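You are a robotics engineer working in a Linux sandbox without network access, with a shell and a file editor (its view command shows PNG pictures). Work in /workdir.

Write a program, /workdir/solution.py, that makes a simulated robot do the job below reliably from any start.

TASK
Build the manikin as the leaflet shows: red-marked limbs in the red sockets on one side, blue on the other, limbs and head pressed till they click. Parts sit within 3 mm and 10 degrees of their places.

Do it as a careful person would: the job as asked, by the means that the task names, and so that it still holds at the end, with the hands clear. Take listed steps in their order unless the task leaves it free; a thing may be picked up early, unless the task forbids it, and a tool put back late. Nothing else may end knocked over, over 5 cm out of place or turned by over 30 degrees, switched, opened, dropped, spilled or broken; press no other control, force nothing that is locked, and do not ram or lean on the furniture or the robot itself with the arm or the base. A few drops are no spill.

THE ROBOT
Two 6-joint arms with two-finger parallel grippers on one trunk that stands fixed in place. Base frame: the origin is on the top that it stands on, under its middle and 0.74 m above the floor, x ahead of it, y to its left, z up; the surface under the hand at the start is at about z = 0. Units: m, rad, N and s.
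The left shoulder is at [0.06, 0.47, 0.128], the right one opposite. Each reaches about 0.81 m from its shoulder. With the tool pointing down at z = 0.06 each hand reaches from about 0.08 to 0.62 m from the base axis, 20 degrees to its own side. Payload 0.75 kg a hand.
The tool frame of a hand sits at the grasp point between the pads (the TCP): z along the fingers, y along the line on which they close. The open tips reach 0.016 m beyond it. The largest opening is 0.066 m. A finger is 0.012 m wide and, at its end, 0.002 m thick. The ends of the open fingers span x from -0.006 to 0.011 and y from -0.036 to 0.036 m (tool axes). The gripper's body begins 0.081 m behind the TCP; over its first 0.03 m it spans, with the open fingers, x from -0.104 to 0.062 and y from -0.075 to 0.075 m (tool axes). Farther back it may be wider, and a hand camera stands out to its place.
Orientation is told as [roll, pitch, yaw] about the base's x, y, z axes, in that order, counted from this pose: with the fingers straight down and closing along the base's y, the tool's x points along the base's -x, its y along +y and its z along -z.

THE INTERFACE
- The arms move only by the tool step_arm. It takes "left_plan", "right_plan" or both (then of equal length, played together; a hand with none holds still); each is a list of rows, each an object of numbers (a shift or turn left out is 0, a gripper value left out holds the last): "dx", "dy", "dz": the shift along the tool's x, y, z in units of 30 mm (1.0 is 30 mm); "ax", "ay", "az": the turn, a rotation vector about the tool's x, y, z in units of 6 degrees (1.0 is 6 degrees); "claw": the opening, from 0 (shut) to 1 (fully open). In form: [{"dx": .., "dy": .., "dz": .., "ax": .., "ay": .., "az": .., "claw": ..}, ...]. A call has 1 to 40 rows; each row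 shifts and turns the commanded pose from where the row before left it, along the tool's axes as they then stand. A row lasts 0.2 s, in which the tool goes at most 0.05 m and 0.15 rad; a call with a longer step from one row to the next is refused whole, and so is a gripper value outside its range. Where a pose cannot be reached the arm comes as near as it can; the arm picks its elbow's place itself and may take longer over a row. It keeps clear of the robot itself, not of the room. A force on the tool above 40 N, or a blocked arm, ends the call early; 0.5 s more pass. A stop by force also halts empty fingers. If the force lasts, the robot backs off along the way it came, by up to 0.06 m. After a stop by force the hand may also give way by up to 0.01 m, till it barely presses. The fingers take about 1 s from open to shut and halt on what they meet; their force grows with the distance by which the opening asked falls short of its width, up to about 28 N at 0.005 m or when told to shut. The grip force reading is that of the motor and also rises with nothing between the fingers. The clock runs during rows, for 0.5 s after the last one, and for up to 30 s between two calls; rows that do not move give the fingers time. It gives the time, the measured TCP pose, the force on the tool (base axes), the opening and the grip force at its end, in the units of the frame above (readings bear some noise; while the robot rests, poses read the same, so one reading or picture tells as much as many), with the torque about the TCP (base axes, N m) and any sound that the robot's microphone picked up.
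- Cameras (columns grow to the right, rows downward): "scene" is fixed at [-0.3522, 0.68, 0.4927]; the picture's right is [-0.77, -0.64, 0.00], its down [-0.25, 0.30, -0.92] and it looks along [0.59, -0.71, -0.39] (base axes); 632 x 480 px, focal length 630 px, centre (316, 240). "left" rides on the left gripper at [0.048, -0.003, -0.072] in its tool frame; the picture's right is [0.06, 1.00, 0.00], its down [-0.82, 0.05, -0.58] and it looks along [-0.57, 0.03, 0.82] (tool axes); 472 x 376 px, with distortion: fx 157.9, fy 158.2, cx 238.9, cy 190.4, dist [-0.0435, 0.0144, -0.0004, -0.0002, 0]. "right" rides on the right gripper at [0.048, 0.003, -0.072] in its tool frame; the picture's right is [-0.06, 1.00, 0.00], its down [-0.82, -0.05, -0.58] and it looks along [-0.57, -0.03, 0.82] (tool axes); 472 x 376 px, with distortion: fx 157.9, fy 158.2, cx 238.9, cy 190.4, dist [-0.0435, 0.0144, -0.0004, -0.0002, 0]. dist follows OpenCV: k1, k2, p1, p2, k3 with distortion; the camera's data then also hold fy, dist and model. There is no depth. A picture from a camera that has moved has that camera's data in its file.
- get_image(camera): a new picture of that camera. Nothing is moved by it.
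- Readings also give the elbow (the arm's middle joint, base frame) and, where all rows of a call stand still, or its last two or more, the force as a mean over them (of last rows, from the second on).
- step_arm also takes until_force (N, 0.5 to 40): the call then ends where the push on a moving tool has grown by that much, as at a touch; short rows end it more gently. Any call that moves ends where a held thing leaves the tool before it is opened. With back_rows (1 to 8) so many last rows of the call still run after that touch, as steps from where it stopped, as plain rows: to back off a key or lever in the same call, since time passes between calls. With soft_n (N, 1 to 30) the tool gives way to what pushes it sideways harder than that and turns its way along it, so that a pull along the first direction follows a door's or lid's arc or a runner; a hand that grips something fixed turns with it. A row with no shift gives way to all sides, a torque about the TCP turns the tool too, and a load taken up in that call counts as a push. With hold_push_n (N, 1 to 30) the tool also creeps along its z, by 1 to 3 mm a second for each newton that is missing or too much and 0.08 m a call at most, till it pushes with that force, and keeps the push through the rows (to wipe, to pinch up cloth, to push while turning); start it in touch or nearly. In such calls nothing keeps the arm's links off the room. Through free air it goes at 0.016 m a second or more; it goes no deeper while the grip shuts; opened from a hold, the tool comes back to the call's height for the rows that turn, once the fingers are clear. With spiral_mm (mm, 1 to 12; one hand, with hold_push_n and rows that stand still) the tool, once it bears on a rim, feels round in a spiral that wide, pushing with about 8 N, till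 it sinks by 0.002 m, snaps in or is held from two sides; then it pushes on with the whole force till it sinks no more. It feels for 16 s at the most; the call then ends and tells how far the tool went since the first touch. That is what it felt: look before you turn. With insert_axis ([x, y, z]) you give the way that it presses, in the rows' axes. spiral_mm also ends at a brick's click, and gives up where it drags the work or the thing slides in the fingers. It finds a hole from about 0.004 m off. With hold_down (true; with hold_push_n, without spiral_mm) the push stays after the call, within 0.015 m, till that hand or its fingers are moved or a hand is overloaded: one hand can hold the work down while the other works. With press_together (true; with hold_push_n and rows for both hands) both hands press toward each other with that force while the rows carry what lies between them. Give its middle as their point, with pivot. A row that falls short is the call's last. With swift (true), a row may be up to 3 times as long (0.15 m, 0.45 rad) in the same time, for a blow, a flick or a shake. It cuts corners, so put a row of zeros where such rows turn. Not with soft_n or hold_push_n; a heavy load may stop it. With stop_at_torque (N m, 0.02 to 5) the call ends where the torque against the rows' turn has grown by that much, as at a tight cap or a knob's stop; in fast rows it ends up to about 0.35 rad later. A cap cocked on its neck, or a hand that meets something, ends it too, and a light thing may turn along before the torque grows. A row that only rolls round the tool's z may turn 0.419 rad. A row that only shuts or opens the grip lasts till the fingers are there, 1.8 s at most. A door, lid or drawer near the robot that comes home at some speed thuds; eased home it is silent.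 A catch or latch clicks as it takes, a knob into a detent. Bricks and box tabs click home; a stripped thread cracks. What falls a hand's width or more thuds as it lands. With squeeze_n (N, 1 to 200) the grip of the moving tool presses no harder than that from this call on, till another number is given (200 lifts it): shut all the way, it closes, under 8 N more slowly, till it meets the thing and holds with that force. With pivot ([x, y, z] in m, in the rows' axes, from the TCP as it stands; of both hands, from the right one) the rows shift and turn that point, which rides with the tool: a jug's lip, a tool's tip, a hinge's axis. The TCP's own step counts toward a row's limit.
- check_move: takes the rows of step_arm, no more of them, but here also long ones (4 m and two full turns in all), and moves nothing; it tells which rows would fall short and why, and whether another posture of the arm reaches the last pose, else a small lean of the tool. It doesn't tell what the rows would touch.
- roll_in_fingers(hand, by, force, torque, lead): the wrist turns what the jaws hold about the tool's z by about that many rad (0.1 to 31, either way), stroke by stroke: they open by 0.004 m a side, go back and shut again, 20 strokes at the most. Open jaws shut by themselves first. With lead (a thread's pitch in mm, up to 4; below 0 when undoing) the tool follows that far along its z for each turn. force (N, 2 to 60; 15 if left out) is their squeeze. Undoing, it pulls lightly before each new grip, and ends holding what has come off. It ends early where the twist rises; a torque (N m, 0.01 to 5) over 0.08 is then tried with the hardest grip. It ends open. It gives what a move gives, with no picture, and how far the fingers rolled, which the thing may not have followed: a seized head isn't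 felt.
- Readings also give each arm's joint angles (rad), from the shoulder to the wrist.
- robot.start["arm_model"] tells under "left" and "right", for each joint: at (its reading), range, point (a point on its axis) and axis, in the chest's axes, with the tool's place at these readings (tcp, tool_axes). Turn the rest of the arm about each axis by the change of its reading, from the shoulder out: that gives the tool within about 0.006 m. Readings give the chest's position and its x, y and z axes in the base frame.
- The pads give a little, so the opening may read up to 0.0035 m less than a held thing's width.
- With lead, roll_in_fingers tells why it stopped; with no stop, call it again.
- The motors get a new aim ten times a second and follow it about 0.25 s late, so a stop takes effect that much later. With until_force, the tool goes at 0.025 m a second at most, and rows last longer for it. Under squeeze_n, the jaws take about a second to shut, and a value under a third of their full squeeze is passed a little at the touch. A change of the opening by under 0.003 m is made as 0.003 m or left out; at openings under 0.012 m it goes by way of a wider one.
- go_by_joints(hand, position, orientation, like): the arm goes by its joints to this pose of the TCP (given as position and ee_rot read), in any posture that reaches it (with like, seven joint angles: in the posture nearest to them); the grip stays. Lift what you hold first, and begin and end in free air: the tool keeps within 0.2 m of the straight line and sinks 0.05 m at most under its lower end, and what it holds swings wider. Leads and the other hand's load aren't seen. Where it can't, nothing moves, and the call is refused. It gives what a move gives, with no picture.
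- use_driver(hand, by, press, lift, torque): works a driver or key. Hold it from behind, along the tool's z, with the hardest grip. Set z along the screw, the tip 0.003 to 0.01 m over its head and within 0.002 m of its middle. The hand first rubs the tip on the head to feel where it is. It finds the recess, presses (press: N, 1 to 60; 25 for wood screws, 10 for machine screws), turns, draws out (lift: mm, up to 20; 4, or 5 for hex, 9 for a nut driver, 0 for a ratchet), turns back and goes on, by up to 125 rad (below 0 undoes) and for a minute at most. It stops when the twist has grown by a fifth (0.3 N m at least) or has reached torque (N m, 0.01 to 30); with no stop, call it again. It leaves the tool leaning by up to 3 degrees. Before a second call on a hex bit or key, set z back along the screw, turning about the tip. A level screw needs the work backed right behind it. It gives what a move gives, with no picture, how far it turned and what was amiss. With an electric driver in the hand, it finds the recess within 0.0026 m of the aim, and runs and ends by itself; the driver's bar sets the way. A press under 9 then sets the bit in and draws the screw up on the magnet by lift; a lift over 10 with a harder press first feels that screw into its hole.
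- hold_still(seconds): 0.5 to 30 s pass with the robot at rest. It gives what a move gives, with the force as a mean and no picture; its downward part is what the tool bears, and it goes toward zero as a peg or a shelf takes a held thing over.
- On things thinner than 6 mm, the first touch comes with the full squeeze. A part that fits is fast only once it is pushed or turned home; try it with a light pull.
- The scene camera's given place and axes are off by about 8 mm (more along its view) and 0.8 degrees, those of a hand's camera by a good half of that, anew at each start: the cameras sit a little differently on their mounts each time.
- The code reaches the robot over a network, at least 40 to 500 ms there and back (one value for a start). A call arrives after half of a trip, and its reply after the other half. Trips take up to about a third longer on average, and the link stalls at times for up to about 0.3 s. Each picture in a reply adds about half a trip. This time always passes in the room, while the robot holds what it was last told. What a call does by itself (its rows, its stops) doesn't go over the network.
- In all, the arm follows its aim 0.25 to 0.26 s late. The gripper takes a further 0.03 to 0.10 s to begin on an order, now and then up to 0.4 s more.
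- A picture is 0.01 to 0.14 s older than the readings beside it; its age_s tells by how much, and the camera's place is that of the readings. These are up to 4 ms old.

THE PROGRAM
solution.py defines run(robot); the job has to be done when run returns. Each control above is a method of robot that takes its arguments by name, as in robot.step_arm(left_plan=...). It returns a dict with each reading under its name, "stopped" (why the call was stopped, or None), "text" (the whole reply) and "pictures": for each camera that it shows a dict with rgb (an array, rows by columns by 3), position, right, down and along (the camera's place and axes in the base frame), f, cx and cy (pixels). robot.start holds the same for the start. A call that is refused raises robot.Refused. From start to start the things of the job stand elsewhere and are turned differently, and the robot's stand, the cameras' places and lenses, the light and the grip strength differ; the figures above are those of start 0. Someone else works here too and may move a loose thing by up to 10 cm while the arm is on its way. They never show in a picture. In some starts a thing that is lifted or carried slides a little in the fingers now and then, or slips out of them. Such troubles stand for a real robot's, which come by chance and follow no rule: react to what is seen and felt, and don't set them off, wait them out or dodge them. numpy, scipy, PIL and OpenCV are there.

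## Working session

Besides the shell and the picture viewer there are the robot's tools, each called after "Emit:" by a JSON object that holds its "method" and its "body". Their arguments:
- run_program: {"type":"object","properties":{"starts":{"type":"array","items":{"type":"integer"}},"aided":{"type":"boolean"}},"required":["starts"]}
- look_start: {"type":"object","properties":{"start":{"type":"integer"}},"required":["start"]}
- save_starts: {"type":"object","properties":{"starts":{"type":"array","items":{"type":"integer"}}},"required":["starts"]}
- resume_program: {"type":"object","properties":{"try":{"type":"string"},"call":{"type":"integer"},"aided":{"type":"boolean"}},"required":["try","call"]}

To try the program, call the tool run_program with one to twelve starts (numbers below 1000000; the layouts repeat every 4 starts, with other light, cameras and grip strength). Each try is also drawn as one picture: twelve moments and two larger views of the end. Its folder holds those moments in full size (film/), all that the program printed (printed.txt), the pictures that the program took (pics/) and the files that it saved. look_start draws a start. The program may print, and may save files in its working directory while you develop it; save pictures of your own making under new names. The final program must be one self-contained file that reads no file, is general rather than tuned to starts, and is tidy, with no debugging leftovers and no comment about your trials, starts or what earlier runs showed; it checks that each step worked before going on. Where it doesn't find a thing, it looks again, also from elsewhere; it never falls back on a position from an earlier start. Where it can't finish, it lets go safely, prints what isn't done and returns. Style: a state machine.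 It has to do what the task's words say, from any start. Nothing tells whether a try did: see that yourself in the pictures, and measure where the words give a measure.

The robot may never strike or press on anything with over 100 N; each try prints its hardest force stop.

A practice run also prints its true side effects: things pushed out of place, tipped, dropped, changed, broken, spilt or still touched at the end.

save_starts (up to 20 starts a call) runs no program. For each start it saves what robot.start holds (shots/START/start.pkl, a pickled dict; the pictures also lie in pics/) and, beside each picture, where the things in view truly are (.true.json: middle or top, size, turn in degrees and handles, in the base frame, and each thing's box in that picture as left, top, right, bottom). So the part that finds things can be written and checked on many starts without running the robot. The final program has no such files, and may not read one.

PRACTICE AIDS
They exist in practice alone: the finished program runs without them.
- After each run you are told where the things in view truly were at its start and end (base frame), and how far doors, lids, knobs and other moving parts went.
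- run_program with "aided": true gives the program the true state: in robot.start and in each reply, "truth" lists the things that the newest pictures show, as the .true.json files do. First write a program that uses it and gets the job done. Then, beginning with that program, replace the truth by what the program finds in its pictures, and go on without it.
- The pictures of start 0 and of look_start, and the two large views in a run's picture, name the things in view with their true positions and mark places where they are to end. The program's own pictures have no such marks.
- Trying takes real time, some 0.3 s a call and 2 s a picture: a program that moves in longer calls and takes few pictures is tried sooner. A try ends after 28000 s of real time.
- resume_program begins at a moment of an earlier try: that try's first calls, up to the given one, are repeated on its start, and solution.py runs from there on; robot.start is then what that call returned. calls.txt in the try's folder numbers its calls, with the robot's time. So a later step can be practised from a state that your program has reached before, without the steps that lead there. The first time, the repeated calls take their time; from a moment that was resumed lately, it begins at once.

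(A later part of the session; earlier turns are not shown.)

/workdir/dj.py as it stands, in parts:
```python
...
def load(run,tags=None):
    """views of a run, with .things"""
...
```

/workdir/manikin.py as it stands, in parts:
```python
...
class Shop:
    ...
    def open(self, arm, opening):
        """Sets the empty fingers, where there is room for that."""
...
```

View /workdir/v/sheet.png

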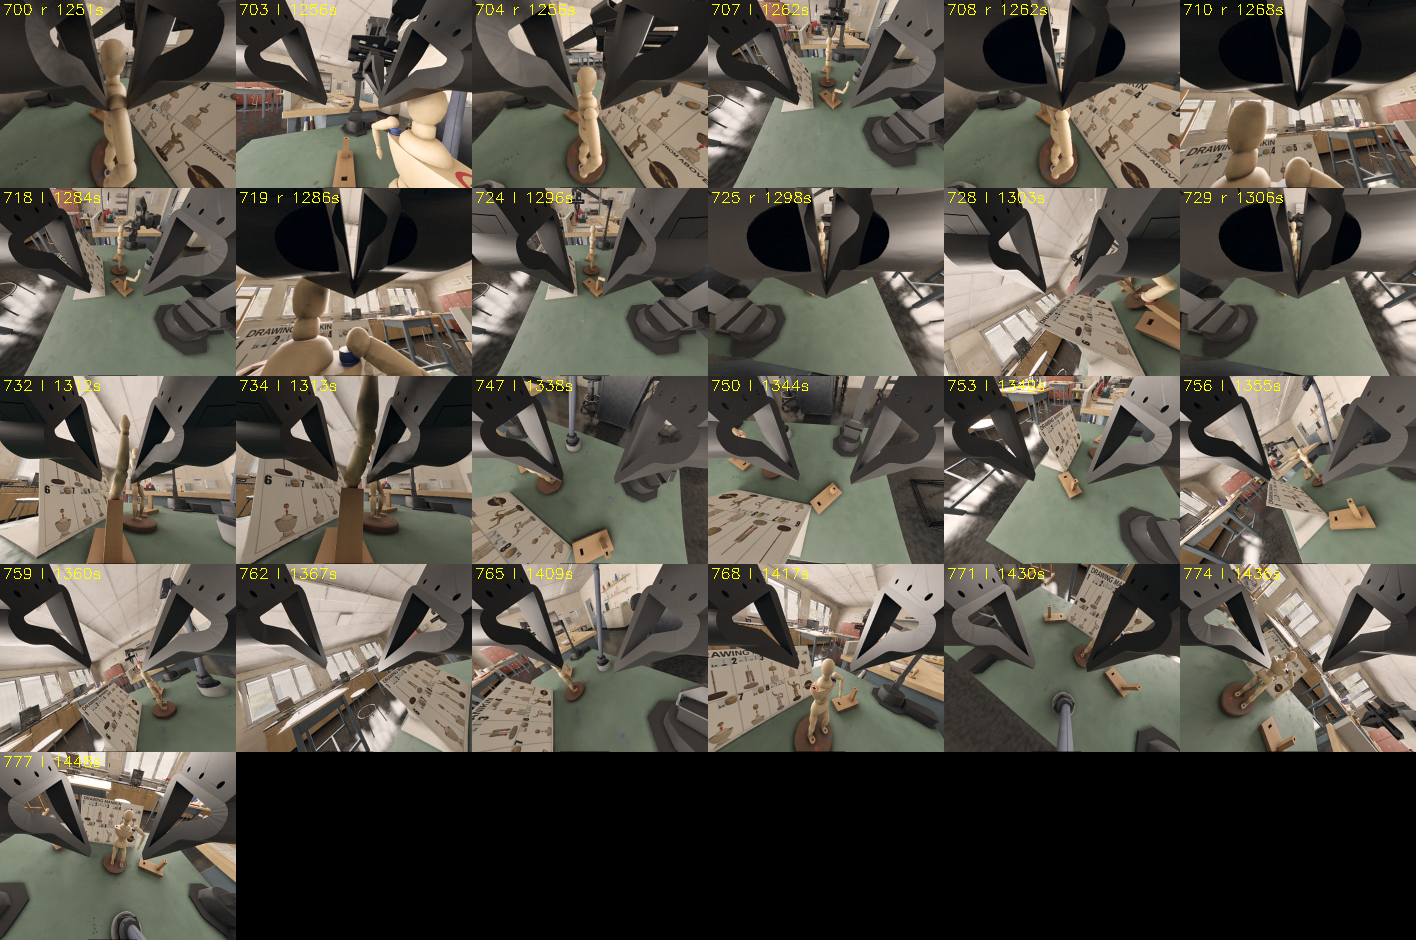

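```bash
cd /workdir && cat src/70_job.py
```

```text
# ---------------------------------------------------------------- the job, as a state machine

SETBACKS = 10       # how many troubles are borne before giving up
TRIES = 12          # how often a hand comes at one part
PECKS = 24          # how often a part is tried at its place before all is looked at anew
PUSHES, NUDGES = 6, 4
FAIR = -0.008       # the least merit of a grasp that is worth trying
ON_TABLE, ON_ROD = spread_of(2, 0.7, 0.01, 1), spread_of(1.5, 1, 1, 3)
IN_HAND, SWUNG = spread_of(2, 2, 3, 3), spread_of(2, 2, 8, 8)
BEFORE_FEET, OVER_HEAD = (0.007, -0.04, 0.025), (0, 0, 0.329)       # points to look at, in the stand's frame


def sits(where, seat):
    """Whether a part has dropped into a seat."""
    off = inv(seat) @ where
    return norm(off[:2, 3]) < 0.006 and abs(off[2, 3]) < 0.01 and tilt_of(off) < 20 * DEG


class Job(Shop):
    """Each state does one step, checks it, and gives the next state."""

    def __init__(self, robot):
        super().__init__(robot)
        self.random = np.random.default_rng(0)
        self.calibrated, self.setbacks, self.views = False, 0, []
        self.checked, self.faults = [], []      # the parts that are done with, and what is amiss with them
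        self.tried = []                         # hands with the tool's axes, as they were used on the present part
        self.name = self.arm = self.way = self.turn = None
        self.grasp = self.held = None           # how the present part is to be taken, and how it is held
        self.beyond = 0.0                       # how far past square the chest has to be nudged, for the play in the joints
        self.carries = self.pecks = self.pushes = self.nudges = self.heard = 0

    @property
    def part(self):
        return PARTS[self.name]

    def run(self):
        state = self.begin
        while state:
            try:
                state = state()
            except Trouble as trouble:
                state = self.recover(trouble)
        for line in self.faults + [f"the {name} is not in its place" for name in PARTS if name not in self.built]:
            print("Not done:", line)

    def recover(self, trouble):
        print(f"Trouble: {trouble}")
        self.setbacks += 1
        return self.survey if self.setbacks <= SETBACKS else self.finish if self.setbacks <= SETBACKS + 2 else None

    def begin(self):
        for arm in self.arms:
            self.rise(arm)
        self.things["unknown"] = UNKNOWN
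        return self.survey

    def survey(self):
        """Looks at the table from all round, and finds what stands on it."""
        for arm in self.arms:
            self.park(arm)
        self.things["unknown"] = UNKNOWN
        jitter = self.random.uniform(-1, 1, (len(OUTLOOKS), 6)) * (self.setbacks > 0)
        self.views = [view for arm in self.arms if not arm.load for view in self.tour(arm, jitter)]
        if not self.calibrated:
            self.calibrated = calibrate(self.views, [arm.rig for arm in self.arms])
            if not self.calibrated:
                raise Trouble("the pictures have too little in common to calibrate the arms")
        missing = set(self.locate(self.views))
        if missing - set(PARTS):
            raise Trouble(f"not found: {', '.join(missing - set(PARTS))}")
        self.upset |= missing
        return self.seek

    def seek(self):
        """Finds the parts that may have fallen: roughly in the survey's views, and then with close ones."""
        fallen = [name for name in self.standing() if name in self.upset]
        for name in fallen:
            self.locate_fallen(name, self.views)
        del self.things["unknown"]
        for name in fallen:
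            thing, holder = self.things[name], PARTS[name].holder
            top = np.r_[apply(thing.pose, thing.middle)[:2], apply(thing.pose, thing.corners)[:, 2].max() + 0.005]
            for arm in (arm for arm in self.arms if not arm.load):
                self.views += self.spy(arm, top, (35, 55, 75))
                self.park(arm)
            if not self.locate_fallen(name, self.views):
                raise Trouble(f"not found: {name}")
            if name == self.name and sits(thing.pose, self.place_of(name)):
                self.built.append(name)
            elif holder and sits(thing.pose, self.things[holder].pose @ STOWED[name]):
                self.stowed.append(name)
            elif tilt_of(thing.pose) < 5 * DEG and abs(thing.pose[2, 3]) < 0.003:
                thing.pose = flat_pose(*thing.pose[:2, 3], 0, bearing(thing.pose[:3, 0]))
                self.upset.remove(name)
        return self.carry if self.hands() else self.check if self.built != self.checked else self.choose

    def uses(self, arm, tool):
        """How often the hand has been tried on the part in about this way."""
        return sum(side == arm.side and norm(rotvec(R.T @ tool[:3, :3])) < 15 * DEG for side, R in self.tried)

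    def way_to_place(self, room, grasp, tightest=0.0):
        place, rise = self.place_of(self.name), self.part.rise
        options = [(turn, placing(room, place @ turn @ grasp.tool, grasp.width, rise), grasp) for turn in self.part.turns]
        return best_way(options, tightest=tightest)

    def final_grasps(self, arm):
        """The grasps by which a hand can put the part in its place."""
        room = Room(arm.rig, self.scene(self.name))
        ways = [(grasp, self.way_to_place(room, grasp)[1]) for grasp in self.part.grasps(False)]
        return [grasp._replace(cost=way.clearance - way.merit, clearance=way.clearance) for grasp, way in ways if way.merit > FAIR]

    def tiers(self, arm):
        """Lists of a hand's grasps: final ones, spare ones after which the part has to change hands once, or twice, and any."""
        def every_turn(grasps):
            return [grasp._replace(tool=turn @ grasp.tool, cost=grasp.cost + 0.003 * self.uses(arm, turn @ grasp.tool))
                    for grasp, turn in product(grasps, self.part.turns)]

        yield every_turn(self.final_grasps(arm))
        spares = self.part.grasps(True)
        for later in (self.some(grasps, 20) for grasps in islice(self.tiers(self.other(arm)), 2)):
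            yield every_turn(spare for spare in spares if any(beside(spare, later, 0.007)))
        yield every_turn(spares)

    def some(self, items, count):
        return [items[i] for i in self.random.permutation(len(items))[:count]]

    def best_pick(self, where, tier):
        """The best hand with its grasp for the part in some pose, from a list of grasps for each hand, and the way."""
        rooms = [Room(arm.rig, self.scene(self.name)) for arm in self.arms]
        return best_way((((arm, grasp), picking(room, where, grasp, 0.035), grasp)
                         for arm, room, grasps in zip(self.arms, rooms, tier) for grasp in grasps), FAIR, 0.001)

    def choose(self):
        """Finds a hand and a grasp for the next part; if it can be, one by which it is also placed."""
        if len(self.built) == len(PARTS):
            return self.square
        self.name = list(PARTS)[len(self.built)]
        self.heard, self.pushes = len(self.sounds), 0
        for tier in zip(*map(self.tiers, self.arms)):
            label, self.way = self.best_pick(self.things[self.name].pose, tier)
            if label:
                self.arm, self.grasp = label
                return self.reach
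        raise Trouble(f"no grasp for the {self.name}")

    def reach(self):
        """Brings the open fingers round the part, looking at it on the way."""
        arm, name, views = self.arm, self.name, []
        self.tried.append((arm.side, self.grasp.tool[:3, :3]))
        if len(self.tried) > TRIES:
            raise Trouble(f"the {name} has been tried too often")
        anew = self.offer if self.hands() else self.choose
        self.open(arm, self.grasp.opening)
        if not self.bring(arm, self.way.postures[0]):
            return anew
        free = name in self.upset and name not in self.stowed
        spread = IN_HAND if free else spread_of(2, 1, 2 if name in self.stowed else 0.7, 2)
        for stop, wide in ((BACK, spread_of(4, 4, 6, 6) if free else spread_of(5, 1, 0.7, 5)), (pose(), None)):
            if not arm.move(self.grasping() @ stop, 0.012):
                break
            views.append(self.look(arm))
            unfit = self.refit(views, {name: spread}, wide)
            if unfit or not self.hands() and marks_merit(self.thing(name), views) < -0.1:
                arm.move(self.grasping() @ BACK, 0.012)
                return self.doubt(unfit)
        else:
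            if arm.settle(self.grasping(), 0.001, 4) < 0.007:
                return self.take_over if self.hands() else self.take
        arm.move(self.grasping() @ BACK, 0.012)
        return anew

    def grasping(self):
        """The tool's pose at which the fingers are round the part."""
        return self.thing(self.name).pose @ self.grasp.tool

    def doubt(self, unfit):
        """Deals with a part that is not as it seemed from afar."""
        if self.name == "chest" and not unfit and not self.hands():
            self.things["chest"].pose = self.things["chest"].pose @ flat_pose(0, 0, 0, np.pi)
            return self.choose
        if len(self.tried) > 1:
            self.loosen()
        raise Trouble(f"the {self.name} does not stand as it seemed to")

    def loosen(self):
        """From now on the present part may be anywhere."""
        self.upset.add(self.name)
        self.stowed = [name for name in self.stowed if name != self.name]

    def close(self, squeeze):
        """Shuts the fingers; tells whether they have met the part."""
        arm, thing = self.arm, self.thing(self.name)
        self.loosen()
        arm.grip(0, squeeze_n=squeeze)
        met = abs(arm.opening + 0.002 - self.grasp.width) < 0.005
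        if met:
            self.other(arm).load, arm.load = None, thing.at(inv(arm.tool) @ thing.pose)
            self.held, self.carries = self.grasp, 0
        return met

    def let_go(self, arm, opening):
        arm.load = None
        arm.grip(opening)
        arm.move(arm.tool @ BACK)

    def take(self):
        """Grips and lifts the part; a limb is drawn from its holder with a light grip, so that its peg doesn't jam."""
        arm, thing, tool = self.arm, self.things[self.name], self.arm.tool
        holder = self.part.holder if self.name in self.stowed else None
        if self.close(4 if holder else 200):
            arm.move(shifted(arm.tool, UP * 0.022), 0.003)
            arm.grip(0, squeeze_n=200)
            arm.move(shifted(arm.tool, UP * 0.013), 0.005)
            view, lift = self.look(arm), arm.tool @ inv(tool)
            if self.rising(thing, lift, view) > -0.05 and not (holder and self.rising(self.laden(holder), lift, view) > 0.05):
                self.refit([view], {self.name: IN_HAND}, SWUNG)
                if holder:
                    self.refit([view], {holder: ON_TABLE}, spread_of(6, 0.7, 0.01, 5))
                return self.carry
            arm.move(tool, 0.003)
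        self.let_go(arm, self.grasp.opening)
        raise Trouble(f"the {self.name} has not come away in the fingers")

    def rising(self, thing, lift, view):
        """How much better a thing fits the view if it has risen with the hand than if it has stayed."""
        scene = self.scene(thing.name, *self.borne(thing.name))
        stayed, risen = (search((thing.at(T @ thing.pose), IN_HAND, thing.middle), [view], scene, SWUNG).score for T in (pose(), lift))
        return max(risen, FITS) - max(stayed, FITS)

    def carry(self):
        """Takes the part to its place, unless it is held badly for that."""
        arm = self.arm = self.hands()[self.name]
        self.carries, self.pecks = self.carries + 1, 0
        if self.held.final and self.carries < 3:
            room = Room(arm.rig, self.scene(self.name))
            self.turn, self.way = self.way_to_place(room, Grasp(inv(arm.load.pose), self.held.width), -0.002)
            if self.way.postures is not None and self.bring(arm, self.way.postures[0]):
                return self.align
        return self.regrasp

    def regrasp(self):
        """Stands the held part on a spot where it can be taken by a final grasp; a limb can't stand."""
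        arm = self.hands()[self.name]
        self.park(self.other(arm))
        if not self.part.holder and len(self.tried) < TRIES:
            finals = [next(self.tiers(each)) for each in self.arms]
            spots = islice(self.spots(arm, np.zeros(2000)), 30)
            if self.lay_down(arm, (spot for spot in spots if self.best_pick(spot[0], finals)[1].merit > 0.002)):
                return self.choose
        return self.offer

    def meetings(self, giver, grasps):
        """Random places in free air at which the other hand can take the held part by one of the grasps."""
        room, taker = self.room(giver), self.other(giver)
        for _ in range(6000 * bool(grasps)):
            turn = Rotation.random(random_state=self.random).as_matrix()
            tool = pose(self.random.uniform((0.05, -0.2, 0.1), (0.3, 0.2, 0.35)), turn)
            where = tool @ giver.load.pose
            if giver.rig.postures(tool) and taker.rig.postures(where @ self.some(grasps, 1)[0].tool):
                held = clear_way([(room, tool), (room, tool @ BACK)], Grasp(tool, 0, clearance=WIDE), 0.035)
                if held.postures is not None:
                    space = Room(taker.rig, self.scene(self.name) + arm_things(giver.rig, held.postures[0], giver.opening))
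                    grasp, way = best_way(((grasp, picking(space, where, grasp, 0), grasp) for grasp in grasps), FAIR, 0.001)
                    if grasp:
                        yield held.postures[0], grasp, way

    def offer(self):
        """Holds the part out to the other hand, so that this can take it by a better grasp."""
        giver = self.hands()[self.name]
        taker, held = self.other(giver), Grasp(inv(giver.load.pose), self.held.width)
        self.park(taker)
        for grasps in self.tiers(taker) if len(self.tried) < TRIES and self.name != "neck" else []:
            meetings = islice(self.meetings(giver, self.some(list(beside(held, grasps, 0.004)), 60)), 12)
            for q, grasp, way in sorted(meetings, key=lambda meeting: -meeting[2].merit)[:3]:
                if self.bring(giver, q):
                    giver.settle(giver.rig.tool(q), 0.003, 2)
                    self.arm, self.grasp, self.way = taker, grasp, way
                    return self.reach
        self.rid(giver)
        raise Trouble(f"the {self.name} had to be laid down")

    def spots(self, arm, leans):
        """Random poses on free spots of the table in which the held part, leaning so far, can be left; each with its way."""
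        room, thing = self.room(arm), arm.load
        for lean in leans:
            x, y, yaw, roll = self.random.uniform((0.05, -0.3, -np.pi, -np.pi), (0.35, 0.3, np.pi, np.pi))
            where = flat_pose(x, y, 0, yaw) @ pose(rotation=rot((lean, 0, 0)) @ rot(UP * roll))
            where = shifted(where, UP * (0.002 - apply(where, thing.corners)[:, 2].min()))
            if room.tree.query(apply(where, thing.middle))[0] > thing.radius + 0.015:
                way = clear_way(placing(room, where @ inv(thing.pose), self.held.opening, 0.02), Grasp(where, 0), 0.005)
                if way.postures is not None:
                    yield where, way

    def lay_down(self, arm, spots):
        """Leaves the held part on one of the spots; tells whether it could be brought to any."""
        for where, way in islice(spots, 6):
            if self.bring(arm, way.postures[0]):
                arm.settle(where @ inv(arm.load.pose), 0.002, 2)
                self.things[self.name].pose = where
                self.let_go(arm, self.held.opening)
                return True
        return False

    def rid(self, arm):
        """Lays the held part down anywhere: a limb as flat, and another part as upright as it can be."""
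        leans = (np.pi / 2 if self.part.holder else 0) + np.linspace(0, 1, 3000) ** 2 * self.random.uniform(-np.pi, np.pi, 3000)
        if not self.lay_down(arm, self.spots(arm, leans)):
            self.set_down(arm)

    def set_down(self, arm):
        """Lowers the held part where it is, as far as there is room, and lets go."""
        room, q, lower = self.room(arm), arm.q, arm.q
        least = min(room.clearance(q) - 0.002, 0)
        while lower is not None and room.clearance(lower) > least:
            q, lower = lower, arm.rig.solve(shifted(arm.rig.tool(lower), -UP * 0.003), lower)
        arm.move(arm.rig.tool(q), 0.005)
        self.let_go(arm, self.held.opening)

    def take_over(self):
        """Grips the part that the other hand holds out; that one lets go and draws back."""
        arm, giver, width = self.arm, self.other(self.arm), self.held.width
        if not self.close(200):
            self.let_go(arm, self.grasp.opening)
            raise Trouble(f"the {arm.side} hand has missed the {self.name}")
        self.let_go(giver, width + SLACK)
        if self.refit([self.look(each) for each in self.arms], {self.name: IN_HAND}, SWUNG):
            raise Trouble(f"the {self.name} does not show in the hand")
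        return self.carry

    def over(self, height):
        """The tool's pose that holds the part so far above its place."""
        return shifted(self.place_of(self.name) @ self.turn @ inv(self.arm.load.pose), UP * height)

    def offset(self):
        """How far the held part is from its place."""
        return (self.arm.tool @ self.arm.load.pose - self.place_of(self.name))[:3, 3]

    def mouth(self):
        """Where the part first meets its host: a socket's mouth, or the tip of the rod."""
        return self.place_of(self.name)[:3, 3] + UP * (0 if self.part.holder else self.part.rise)

    def with_hosts(self, spread):
        """The spreads of the part and of what is to bear it."""
        return {self.name: spread, self.part.host: ON_ROD, "stand": ON_TABLE}

    def fit_joint(self, views, scale, wide=None):
        """Measures the held part and its host; tells whether both show."""
        spreads = self.with_hosts(IN_HAND)
        unfit = self.refit(views, {name: scale * spread for name, spread in spreads.items()}, wide, self.mouth())
        return self.name not in unfit and len(unfit) < len(spreads) - 1

    def align(self):
        """Holds the part over its place, while the other hand's camera looks from two sides."""
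        arm, part = self.arm, self.part
        arm.move(self.over(part.rise + 0.008))
        view = self.look(arm)
        target, elevations = (self.mouth() + UP * 0.002, (25, 40, 55)) if part.holder else (self.mouth() - UP * 0.004, (8, 20, 32))
        later = [thing for q in self.way.postures[1:] for thing in arm_things(arm.rig, q, self.held.width + SLACK)]
        if not self.fit_joint([view] + self.spy(self.other(arm), target, elevations, [view.pose[:3, 3]], later), 1, SWUNG):
            raise Trouble(f"the {self.name} or its place does not show")
        return self.insert if self.can_lower() else self.regrasp

    def can_lower(self):
        """Whether the part, as it now lies in the fingers, can still be lowered to its place."""
        stops = placing(Room(self.arm.rig, self.scene(self.name)), self.over(0), self.held.width, self.part.rise)
        return clear_way(stops, Grasp(self.over(0), self.held.width), tightest=-0.003).postures is not None

    def insert(self):
        """One try at lowering the part onto the rod or into the socket; later tries aim farther from the middle."""
        arm, part = self.arm, self.part
        self.pecks += 1
        if self.pecks > PECKS:
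            raise Trouble(f"the {self.name} does not go in")
        arm.settle(self.over(part.rise + 0.006), 0.0015, 2)
        for _ in range(2):
            arm.settle(self.over(part.rise + 0.003), 0.0008, 4)
            if not self.fit_joint([self.look(each) for each in self.arms], 0.3):
                break
            if norm(self.offset()[:2]) < 0.0008:
                break
        if not self.can_lower():
            return self.align
        aside = rot(UP * 2.4 * self.pecks) @ (0.0006 * np.sqrt(self.pecks - 1), 0, 0)
        arm.settle(shifted(self.over(part.rise + 0.002), aside), 0.0007, 6)
        self.heard, height = len(self.sounds), part.rise + 0.002
        while height > 0 and self.offset()[2] - height < part.give and arm.force[2] < 22:
            height = max(0.0, height - (0.004 if height > part.rise - 0.014 else 0.02))
            arm.move(shifted(self.over(height), aside * (height > part.rise - 0.008)), 0.004, touching=True)
        return self.press if self.depth() > 0.002 else self.withdraw

    def depth(self):
        return self.part.rise - self.offset()[2]

    def has_clicked(self):
        return any("snap" in sound or "click" in sound for sound in self.sounds[self.heard:])

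    def withdraw(self):
        """Lifts the part clear after a miss, which may have swung a limb in the fingers."""
        arm = self.arm
        arm.move(shifted(arm.tool, UP * (max(self.depth(), 0) + 0.007)), 0.005, touching=True)
        if self.part.holder and not self.fit_joint([self.look(each) for each in self.arms], 0.5, spread_of(1, 1, 6, 1)):
            return self.align
        return self.carry if not self.can_lower() else self.insert if self.pecks % 3 else self.align

    def press(self):
        """Presses the held part down, the harder the less it gives, but gently till it is surely in."""
        arm, part, force, width = self.arm, self.part, 4, self.arm.opening
        seated, point = shifted(arm.tool, -UP * self.offset()[2]), self.place_of(self.name)[:3, 3]
        while not self.has_clicked() and self.offset()[2] > (-0.003 if part.clicks else 0.001) and arm.opening > width - 0.001:
            height = self.offset()[2]
            q = arm.rig.solve(shifted(seated, UP * max(0.0, height - 0.008)), arm.q)
            if force > (part.firm if self.depth() > part.entry else 4) or q is None or not arm.lean(q, point, force):
                break
            force += 3 * (self.offset()[2] > height - 0.002)
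        arm.lean(arm.q, point, 0)
        if part.clicks and not self.has_clicked():       # it may have slid or swung in the fingers instead
            if not self.fit_joint([self.look(each) for each in self.arms], 0.7, spread_of(1, 4, 6, 1)):
                return self.withdraw
        is_in = self.depth() > part.entry and norm(self.offset()[:2]) < 0.003 + 0.1 * self.depth()
        return self.release if is_in or self.has_clicked() else self.withdraw

    def release(self):
        self.things[self.name].pose = self.place_of(self.name) @ self.turn
        self.built.append(self.name)
        self.let_go(self.arm, self.held.width + SLACK)
        return self.check

    def seat(self):
        """The part's place, turned as the part is."""
        return flat_pose(*self.place_of(self.name)[:3, 3], bearing(self.things[self.name].pose[:3, 0]))

    def standing_out(self):
        """How far the spot to push on is from where it belongs."""
        return apply(self.things[self.name].pose, self.part.spot) - apply(self.seat(), self.part.spot)

    def check(self):
        """Makes sure that the part sits in its place and, if it should, has clicked."""
        part, thing = self.part, self.things[self.name]
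        spreads = self.with_hosts(spread_of(0.6, 3, 6 if part.clicks else 1, 3))
        views = [self.look(arm) for arm in self.arms]
        if self.name in self.refit(views, spreads) and not self.has_clicked():
            self.park(self.arm)
            views += self.spy(self.other(self.arm), apply(thing.pose, part.spot) + UP * 0.005, (8, 20, 32))
            if self.name in self.refit(views, spreads) and part.clicks:
                self.built.remove(self.name)
                raise Trouble(f"the {self.name} has not stayed in its place")
        if not (self.has_clicked() if part.clicks else self.standing_out()[2] < 0.0025):
            if self.pushes < PUSHES:
                return self.push
            self.faults.append(f"the {self.name} is not pressed home")
        thing.pose = self.place_of(self.name) if part.holder else self.seat()
        self.checked.append(self.name)
        self.tried = []
        return self.choose

    def come(self, ways, opening):
        """Brings an empty hand to the start of the best untried way, each a tool's pose with stops; gives that hand and pose."""
        rooms = {arm: Room(arm.rig, self.scene()).having(opening) for arm in self.arms}
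        label, way = best_way((((arm, tool), [(rooms[arm], stop) for stop in stops], Grasp(tool, 0))
                               for arm, (tool, stops) in product(self.arms, ways) if not self.uses(arm, tool)), 0.0)
        if label is None:
            return None, None
        arm, tool = label
        self.tried.append((arm.side, tool[:3, :3]))
        self.open(arm, opening)
        return label if self.bring(arm, way.postures[0]) else (None, None)

    def push(self):
        """Presses the part home with the tips of the shut fingers; one that leans is drawn upright by them."""
        self.pushes += 1
        above = [shifted(self.seat(), self.standing_out() + UP * height) for height in (0.03, 0.012)]
        arm, tool = self.come([(tool, [where @ tool for where in above]) for tool in self.part.pushes()], 0)
        if not arm:
            return self.check
        self.arm = arm
        self.refit([self.look(arm)], self.with_hosts(spread_of(1, 2, 1, 1)))
        home, spot, out = self.seat() @ tool, apply(self.seat(), self.part.spot), self.standing_out()
        arm.settle(shifted(home, out + UP * 0.006), 0.0012, 3)
        arm.move(shifted(home, out * FLAT), 0.003, touching=True)
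        drift = np.zeros(3)
        for force in range(4, 40 if self.part.clicks else 15, 4):
            target = shifted(home, out * FLAT * max(1 - force / 6, -0.35))
            rocking = rot(UP * 0.6 * force) @ (0.0005 * (self.pushes - 1), 0, 0)
            q = arm.rig.solve(shifted(target, drift + rocking), arm.q)
            if q is None or self.has_clicked() or (arm.tool - home)[2, 3] < -0.008 or arm.force[2] > 30 or not arm.lean(q, spot, force):
                break
            drift += 0.6 * (target - arm.tool)[:3, 3] * FLAT
        arm.lean(arm.q, spot, 0)
        arm.move(shifted(arm.tool, UP * 0.03))
        return self.check

    def square(self):
        """Measures from all round how far the chest, which has play on the rod, is turned against the stand."""
        views = []
        for arm, target in product(self.arms, apply(self.things["stand"].pose, (BEFORE_FEET, OVER_HEAD))):
            self.park(self.other(arm))
            views += self.spy(arm, target, (20, 35, 50))
        self.refit(views, {"chest": ON_ROD, "stand": ON_TABLE}, spread_of(0.7, 0.7, 0.7, 4))
        askew = bearing((inv(self.place_of("chest")) @ self.things["chest"].pose)[:3, 0])
        self.beyond = np.clip(self.beyond - 0.7 * askew, -4 * DEG, 4 * DEG)
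        return self.nudge if abs(askew) > 1.2 * DEG and self.nudges < NUDGES else self.finish

    def nudge(self):
        """Turns the chest back: the fingers close in on the raised forearm, a little beyond its place."""
        self.nudges, self.tried = self.nudges + 1, []
        target = self.place_of("chest") @ flat_pose(0, 0, 0, self.beyond) @ PARTS["red arm"].place
        arm, tool = self.come([(tool, [target @ tool @ BACK, target @ tool]) for tool in FOREARM], FULL_OPENING)
        if not arm:
            return self.finish
        arm.settle(target @ tool, 0.001, 3)
        arm.grip(FOREARM_WIDTH + 0.002)
        arm.grip(FULL_OPENING)
        arm.move(target @ tool @ BACK)
        self.put("chest", self.place_of("chest"))
        return self.square

    def finish(self):
        """Lays down what a hand may still hold, and takes the hands clear."""
        for arm in self.hands().values():
            self.rid(arm)
        for arm in self.arms:
            self.park(arm)


def run(robot):
    Job(robot).run()
```

```bash
cd /workdir && ls runs/042_start83/pics | grep png | awk -F_ '$1>=722 && $1<=760' | tr '\n' ' '; python - <<'E'
import json,glob,os,cv2,numpy as np
ims=[]
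for n in (728,732,734,747,750,753):
    f=glob.glob(f'runs/042_start83/pics/{n}_left.png')[0]
    j=json.load(open(f[:-4]+'.json'))
    print(n,{k:j[k] for k in j if k in('position','along','time','age_s')})
    im=np.ascontiguousarray(cv2.imread(f)[::-1,::-1]); cv2.putText(im,str(n),(2,14),0,.5,(0,255,255),1); ims.append(im)
cv2.imwrite('v/m.png',np.vstack([np.hstack(ims[:3]),np.hstack(ims[3:])]))
E
awk '$1>=722 && $1<=760' runs/042_start83/calls.txt | tr '\n' ';'; awk '{print $4}' runs/042_start83/calls.txt | sort | uniq -c
```

```text
724_left.png 725_right.png 728_left.png 729_right.png 732_left.png 734_left.png 747_left.png 750_left.png 753_left.png 756_left.png 759_left.png 728 {'position': [0.2769, 0.4587, 0.2403], 'along': [0.4301, -0.8598, 0.2754], 'age_s': 0.045}
732 {'position': [0.2188, 0.3665, 0.1242], 'along': [0.4638, -0.8285, 0.3138], 'age_s': 0.044}
734 {'position': [0.2394, 0.3293, 0.1073], 'along': [0.465, -0.8348, 0.2949], 'age_s': 0.044}
747 {'position': [0.312, 0.2651, 0.4251], 'along': [-0.4542, -0.2042, -0.8671], 'age_s': 0.02}
750 {'position': [0.4641, 0.3432, 0.4273], 'along': [-0.4517, -0.0601, -0.8902], 'age_s': 0.039}
753 {'position': [0.4008, 0.57, 0.4134], 'along': [0.2017, -0.6323, -0.748], 'age_s': 0.02}
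722 1290.0 s step_arm;723 1290.3 s get_image;724 1295.8 s step_arm;725 1297.8 s step_arm;726 1301.3 s step_arm;727 1302.3 s step_arm;728 1302.6 s get_image;729 1305.5 s step_arm;730 1306.5 s step_arm;731 1306.7 s get_image;732 1311.7 s step_arm;733 1312.7 s step_arm;734 1313.0 s get_image;735 1316.9 s step_arm;736 1317.9 s step_arm;737 1318.2 s get_image;738 1321.7 s step_arm;739 1322.7 s step_arm;740 1323.0 s get_image;741 1326.2 s step_arm;742 1327.2 s step_arm;743 1327.5 s get_image;744 1331.9 s step_arm;745 1332.9 s step_arm;746 1333.1 s get_image;747 1338.2 s step_arm;748 1339.1 s step_arm;749 1339.4 s get_image;750 1344.0 s step_arm;751 1345.0 s step_arm;752 1345.3 s get_image;753 1349.3 s step_arm;754 1350.4 s step_arm;755 1350.7 s get_image;756 1355.4 s step_arm;757 1356.4 s step_arm;758 1356.7 s get_image;759 1359.9 s step_arm;760 1360.9 s step_arm;    464 get_image
   1041 step_arm
```

View /workdir/v/m.png

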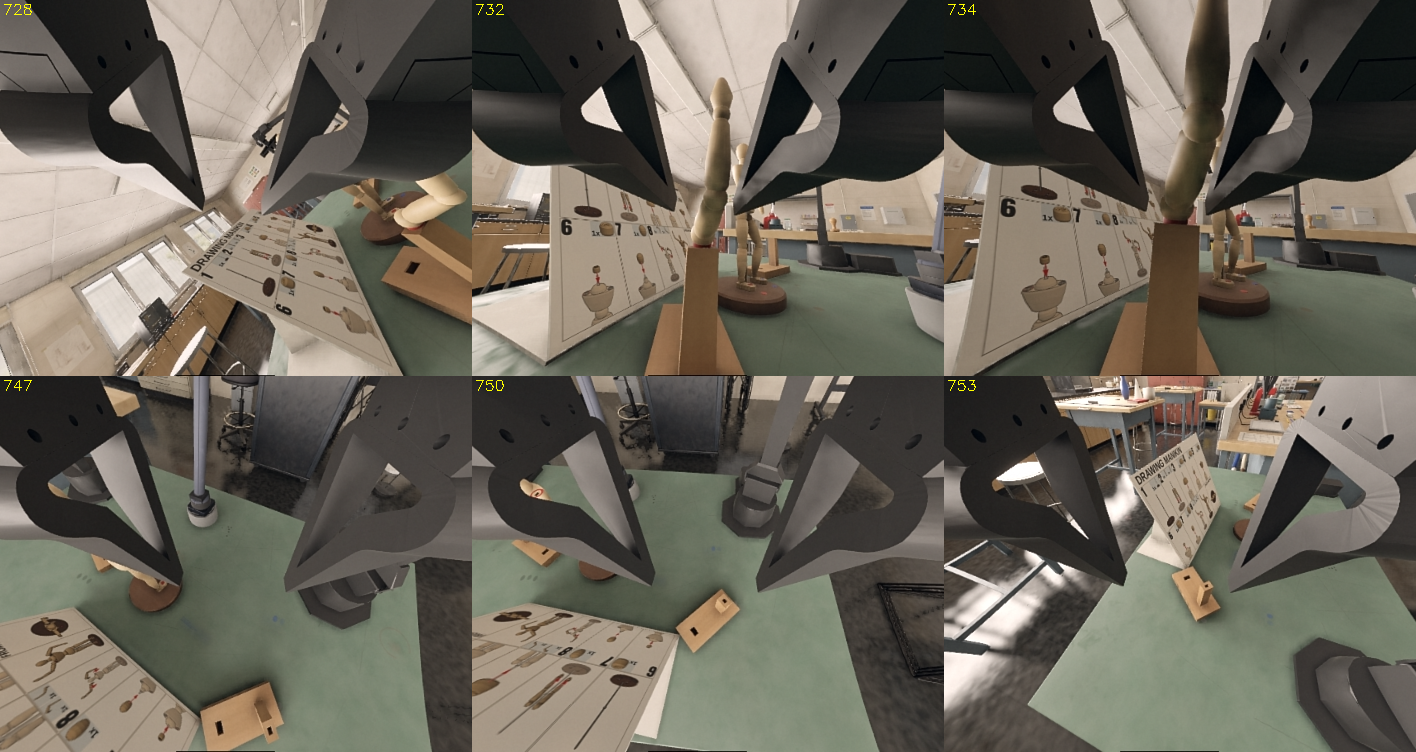

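```bash
cd /workdir && cat src/50_shop.py src/30_arm.py
```

```text
# ---------------------------------------------------------------- what is known, and the moves that rely on it

SEARCH_ORDER = ("leaflet", "stand", "red holder", "blue holder", "chest", "pelvis", "waist", "head", "neck",
                "red leg", "blue leg", "red arm", "blue arm")


class Shop:
    """The two arms and the things around them."""

    def __init__(self, robot):
        link = Link(robot)
        self.arms, self.sounds = link.arms, link.sounds
        self.things = {name: Thing(name, shape, pose(-UP), 0.012 if name == "leaflet" else 0.004) for name, shape in SHAPES.items()}
        self.things["trunk"] = Thing("trunk", TRUNK, pose(), 0.012)
        self.built, self.stowed = [], list(STOWED)
        self.upset = set()      # parts that may no longer stand upright
        for name, where in STOWED.items():
            self.things[name].pose = self.things[PARTS[name].holder].pose @ where

    def other(self, arm):
        return self.arms[1 - self.arms.index(arm)]

    def hands(self):
        return {arm.load.name: arm for arm in self.arms if arm.load}

    def standing(self):
        """The names of what stands on the table by itself."""
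        return [name for name in SEARCH_ORDER if name not in [*self.built, *self.stowed, *self.hands()]]

    def thing(self, name):
        """A thing where it now is, which may be in a hand."""
        arm = self.hands().get(name)
        return arm.load.at(arm.tool @ arm.load.pose) if arm else self.things[name]

    def scene(self, *left_out):
        return [self.thing(name) for name in self.things if name not in left_out]

    def obstacles(self, arm):
        other = self.other(arm)
        return self.scene(arm.load and arm.load.name) + arm_things(other.rig, other.q, other.opening)

    def room(self, arm, more=()):
        return Room(arm.rig, [*self.obstacles(arm), *more]).having(arm.opening, arm.load)

    def borne(self, name):
        """The names of the parts that stand on a thing."""
        return ([part for part in self.built if name in ("stand", PARTS[part].host)]
                + [limb for limb in self.stowed if PARTS[limb].holder == name])

    def laden(self, name, apart=()):
        """A thing together with what it bears, but for parts that are taken apart with what these bear."""
        left_out = [part for other in self.borne(name) if other in apart for part in [other, *self.borne(other)]]
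        return joined(self.things[name], [self.things[part] for part in self.borne(name) if part not in left_out])

    def put(self, name, where):
        """Notes a thing's pose; what it bears goes with it."""
        change = where @ inv(self.things[name].pose)
        for part in self.borne(name):
            self.things[part].pose = change @ self.things[part].pose
        self.things[name].pose = where

    def place_of(self, name):
        return self.things[PARTS[name].host].pose @ PARTS[name].place

    def look(self, arm):
        view, other = arm.look(), self.other(arm)
        view.other_arm = arm_things(other.rig, other.q, other.opening)
        view.tools = {arm: view.tool, other: other.tool}
        return view

    def locate(self, views):
        """Finds anew all that stands upright on the table; gives the names of what doesn't."""
        field, missing = Field(views), []
        for name in self.standing():
            before = self.things[name].pose
            self.put(name, pose())
            found = None if name in self.upset else field.find(self.laden(name), before)
            if found and found.score > FOUND:
                self.put(name, found.pose)
                field.claim(self.laden(name))
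            else:
                self.put(name, pose(-UP))
                missing.append(name)
        return missing

    def locate_fallen(self, name, views):
        """Notes where a part most likely lies; tells whether it surely is there."""
        holder = PARTS[name].holder
        seats = [self.place_of(name)] + ([self.things[holder].pose @ STOWED[name]] if holder else [])
        found = Field(views, self.scene(name, "unknown")).find_fallen(self.things[name].at(pose()), seats)
        self.things[name].pose = found.pose
        return found.score > FOUND

    def refit(self, views, spreads, wide=None, focus=None):
        """Corrects the poses of the named things, which may be in a hand; gives the names of those that don't fit.

        The first of them is searched for within the wide spread, if there is one.
        """
        guesses, hands = [], self.hands()
        for view in views:
            view.then = {name: view.tools[arm] @ inv(arm.tool) for name, arm in hands.items()}
        for name, spread in spreads.items():
            if name in hands:
                guesses.append((self.thing(name), spread, inv(hands[name].load.pose)[:3, 3]))
            else:
                guesses.append((self.laden(name, spreads), spread, np.zeros(3)))
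        scene = self.scene(*spreads, *(part for name in spreads for part in self.borne(name)))
        if wide is not None:
            first, others = guesses[0][0], scene + [guess[0] for guess in guesses[1:]]
            found = search(guesses[0], views, others, wide)
            if first.name in hands and found.score < FOUND:
                swung = find_swung(guesses[0], views, others, hands[first.name].tool)
                found = swung if swung.score > max(found.score + 0.05, FOUND) else found
            guesses[0] = (first.at(found.pose), *guesses[0][1:])
        fits = dict(zip(spreads, fit(guesses, views, scene, focus=focus)))
        for name in (name for name in SEARCH_ORDER if name in fits and fits[name].score > FITS):
            if name in hands:
                hands[name].load.pose = inv(hands[name].tool) @ fits[name].pose
            else:
                self.put(name, fits[name].pose)
        return [name for name in fits if fits[name].score <= FITS]

    def watch(self):
        """Looks whether all things still stand where they stood."""
        views = [self.look(arm) for arm in self.arms]
        for name in self.standing():
            if name not in {"leaflet", *self.upset} and any(has_moved(self.things[name], view, self.scene(name)) for view in views):
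                raise Trouble(f"the {name} has been moved")

    def travel(self, arm, q, watchful=False):
        """Takes the arm to these joint readings on a free way; tells whether it got there."""
        goal = arm.rig.tool(q)
        for _ in range(3):
            room = self.room(arm)
            corners = (room.low_route if arm.load else room.route)(room.porch(arm.q), room.porch(q))
            if corners is None:
                return False
            path = arm.legs([arm.q, corners[0]], 0.012) + arm.legs(corners, 0.035) + arm.legs([corners[-1], q], 0.012)
            near = next((i for i, step in enumerate(path) if norm((arm.rig.tool(step) - goal)[:3, 3]) < 0.15), 0)
            for piece, last in ((path[:near], False), (path[near:], True)) if watchful and near else [(path, True)]:
                if watchful:
                    self.watch()
                if not arm.follow(piece, touching=not last):
                    break
            if arm.stopped:
                raise Trouble(f"the {arm.side} arm has met something")
            if norm(gap(goal, arm.tool) * (1, 1, 1, 0.2, 0.2, 0.2)) < 0.02 and np.abs(arm.q - q).max() < 0.2:
                return True
        return False

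    def rise(self, arm):
        """Lifts the hand straight out of the things, leaning it towards its shoulder as far as the reach demands."""
        tool = arm.tool
        axis = np.cross(unit((tool[:3, 3] - arm.chain.points[1]) * FLAT), UP)
        for lean in np.arange(0, 61, 10) * DEG if tool[2, 3] < 0.335 else []:
            path = arm.line(nudged(tool, np.r_[0, 0, 0.345 - tool[2, 3], axis * lean]), 0.02)
            if path is not None:
                arm.follow(path)
                break

    def park(self, arm):
        q = arm.rig.postures(outlook(arm.rig, *ASIDE))[0]
        if np.abs(arm.q - q).max() > 0.15 and not self.travel(arm, q):
            raise Trouble(f"the {arm.side} arm finds no way aside")

    def bring(self, arm, q):
        """Travels watchfully, with the other arm out of the way unless it holds something out."""
        if not self.other(arm).load:
            self.park(self.other(arm))
        return self.travel(arm, q, watchful=True)

    def open(self, arm, opening):
        """Sets the empty fingers, where there is room for that."""
        if abs(arm.opening - opening) > 0.003:
            room = self.room(arm)
            if min(room.having(width).clearance(arm.q) for width in np.linspace(arm.opening, opening, 5)) < 0.004:
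                self.travel(arm, room.porch(arm.q))
                if room.having(opening).clearance(arm.q) < 0.004:
                    self.park(arm)
            arm.grip(opening)

    def tour(self, arm, jitter):
        """Views from all the outlooks."""
        views = []
        self.open(arm, FULL_OPENING)
        for place in OUTLOOKS + jitter * np.array([0.03, 0.03, 0, 15, 8, 15]):
            if any(self.travel(arm, q) for q in arm.rig.postures(outlook(arm.rig, *place))[:1]):
                arm.send([{}])
                views.append(self.look(arm))
        self.park(arm)
        return views

    def spy(self, arm, target, elevations, eyes=(), keep_clear=()):
        """Up to two close views of a point, from directions that cross."""
        self.open(arm, FULL_OPENING)
        points, views = target + loft([(0, 0.005)], sides=6), []
        for _ in range(2):
            options = viewpoints(arm, self.room(arm, keep_clear), points, self.obstacles(arm), (0.115, 0.15, 0.2), elevations,
                                 [view.pose[:3, 3] for view in views] or eyes)
            if any(self.travel(arm, q) for q in islice(options, 4)):
                arm.send([{}])
                views.append(self.look(arm))
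        return views


# ---------------------------------------------------------------- moving an arm

FULL_OPENING = 0.066
STIFFNESS = np.array([90, 205, 220, 45, 95, 30])        # of each joint, in N m a radian
FRICTION = np.array([0.25, 0.33, 0.42, 0.15, 0.12, 0.22]) * DEG       # how far each joint trails its aim


def step_row(A, B):
    step = inv(A) @ B
    values = np.r_[step[:3, 3] / 0.03, rotvec(step[:3, :3]) / (6 * DEG)]
    return dict(zip(("dx", "dy", "dz", "ax", "ay", "az"), map(float, values)))


def eased(steps):
    """Shares of a way that is so many full steps long, with short steps at both ends."""
    count = int(np.ceil(steps)) + min(3, int(2 * steps))
    speeds = np.minimum(np.minimum(np.arange(1, count + 1), np.arange(count, 0, -1)), 2.5) if count else np.ones(1)
    return np.cumsum(speeds) / speeds.sum()


class Link:
    """The robot, and all that it has heard."""

    def __init__(self, robot):
        self.robot, self.sounds = robot, []
        self.arms = [Arm(self, side) for side in SIDES]

    def call(self, control, **arguments):
        try:
            return getattr(self.robot, control)(**arguments)
        except self.robot.Refused as refusal:
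            raise Trouble(f"the robot refuses: {refusal}")

    def step(self, **arguments):
        reply = self.call("step_arm", **arguments)
        self.sounds += [line for line in reply["text"].splitlines() if line.startswith("heard")]
        for arm in self.arms:       # a resting arm creeps, too
            arm.read(reply)
        for arm in self.arms:
            if arm.load and (arm.opening < 0.006 or f"({arm.side} hand): the held thing left" in reply["text"]):
                lost, arm.load = arm.load, None
                for each in self.arms:
                    each.sent, each.rest = None, each.q
                raise Trouble(f"the {lost.name} has slipped out of the fingers")
        return reply


class Arm:
    """Moves one arm along paths of joint readings, making up for its sag and friction."""

    def __init__(self, link, side):
        self.link, self.side = link, side
        self.rig = Rig(link.robot.start, side)
        self.chain = self.rig.chain
        self.read(link.robot.start)
        self.rest = self.q          # where it would come to rest without friction
        self.sent = None            # where it was sent, while something may hold it back
        self.load = None            # the thing in the fingers, posed in the tool's frame

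    def read(self, reply):
        position, angles, joints, self.opening, self.force = (
            reply[f"{self.side}_{key}"] for key in ("position", "ee_rot", "joint angles", "gripper_width", "ft_force"))
        self.q = self.chain.refined(np.array(joints)[self.chain.used], pose(position, aim(angles[2], -angles[1], angles[0])))
        self.stopped = reply.get("stopped")

    @property
    def goal(self):
        return self.q if self.sent is None else self.sent

    @property
    def tool(self):
        return self.rig.tool(self.q)

    def sag(self, q):
        T, points, axes = self.chain.forward(q)
        levers = np.cross(axes, T[:3, 3] - 0.12 * T[:3, 2] - points)[:, 2]
        return levers * (0, 0.036, 0.029, 0.09, 0.035, 0)

    def send(self, rows, **options):
        """Plays rows; tells whether all of them were played."""
        reply = self.link.step(**{self.side + "_plan": rows}, **options)
        return not self.stopped and "out of reach" not in reply["text"]

    def follow(self, path, touching=False):
        """Passes one set of joint readings a row; tells whether all the rows were played.

        In free air the next move starts from where the arm has got to; in touch, from where it was sent.
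        """
        for first in range(0, len(path), 38):
            before = self.goal
            lag = self.rest - before
            aims = [before + self.sag(before) + lag]
            for q in path[first:first + 38]:
                lag = np.clip(lag + q - before, -FRICTION, FRICTION)
                aims.append(q + self.sag(q) + lag)
                before = q
            poses = [self.chain.forward(q)[0] for q in aims]
            done = self.send([step_row(a, b) for a, b in zip(poses, poses[1:])] + [{}])
            self.sent = before if done and touching else None
            self.rest = self.goal + lag * done
            if not done:
                return False
        return True

    def line(self, target, step):
        """Joint readings along the straight way to the target, or None."""
        q = self.goal
        start, path = self.rig.tool(q), []
        way = gap(target, start)
        for share in eased(max(norm(way[:3]) / step, norm(way[3:]) / min(0.12, 5 * step))):
            q = self.rig.solve(between(start, target, share), q)
            if q is None:
                return None
            path.append(q)
        return path

    def move(self, target, step=0.01, touching=False):
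        path = self.line(target, step)
        return path is not None and self.follow(path, touching)

    def legs(self, corners, step):
        """Joint readings along straight ways from corner to corner, easing in and out of each."""
        path = []
        for start, goal in zip(corners, corners[1:]):
            tools = [self.rig.tool(q) for q in np.linspace(start, goal, 9)]
            ways = np.array([gap(a, b) for a, b in zip(tools, tools[1:])])
            pace = max(8 * norm(ways[:, :3]).max() / step, 8 * norm(ways[:, 3:]).max() / 0.12, np.abs(goal - start).max() / 0.16)
            path += [start + share * (goal - start) for share in eased(pace) if pace]
        return path

    def settle(self, target, tolerance=0.0007, tries=6):
        """Creeps up on a pose nearby; gives the distance that is left."""
        for turn in range(tries + 1):
            miss = gap(target, self.tool)
            left = max(norm(miss[:3] * (1, 1, 0.6)), 0.05 * norm(miss[3:]))
            if left < tolerance * (1 + 0.1 * turn) or turn == tries or not self.move(target):
                return left

    def lean(self, q, point, force):
        """Aims so far beyond these joint readings that the hand presses straight down on a point with that force."""
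        _, points, axes = self.rig.true.forward(q)
        goal = q + np.cross(axes, point - points) @ (-force * UP) / STIFFNESS
        return self.follow(np.linspace(self.goal, goal, int(np.abs(goal - self.goal).max() / 0.04) + 3)[1:], True)

    def grip(self, opening, **options):
        self.send([{"claw": float(np.clip(opening / FULL_OPENING, 0, 1))}, {}], **options)

    def look(self):
        picture = self.link.call("get_image", camera=self.side)["pictures"][self.side]
        return View(picture, self.rig, self.q, self.opening)
```

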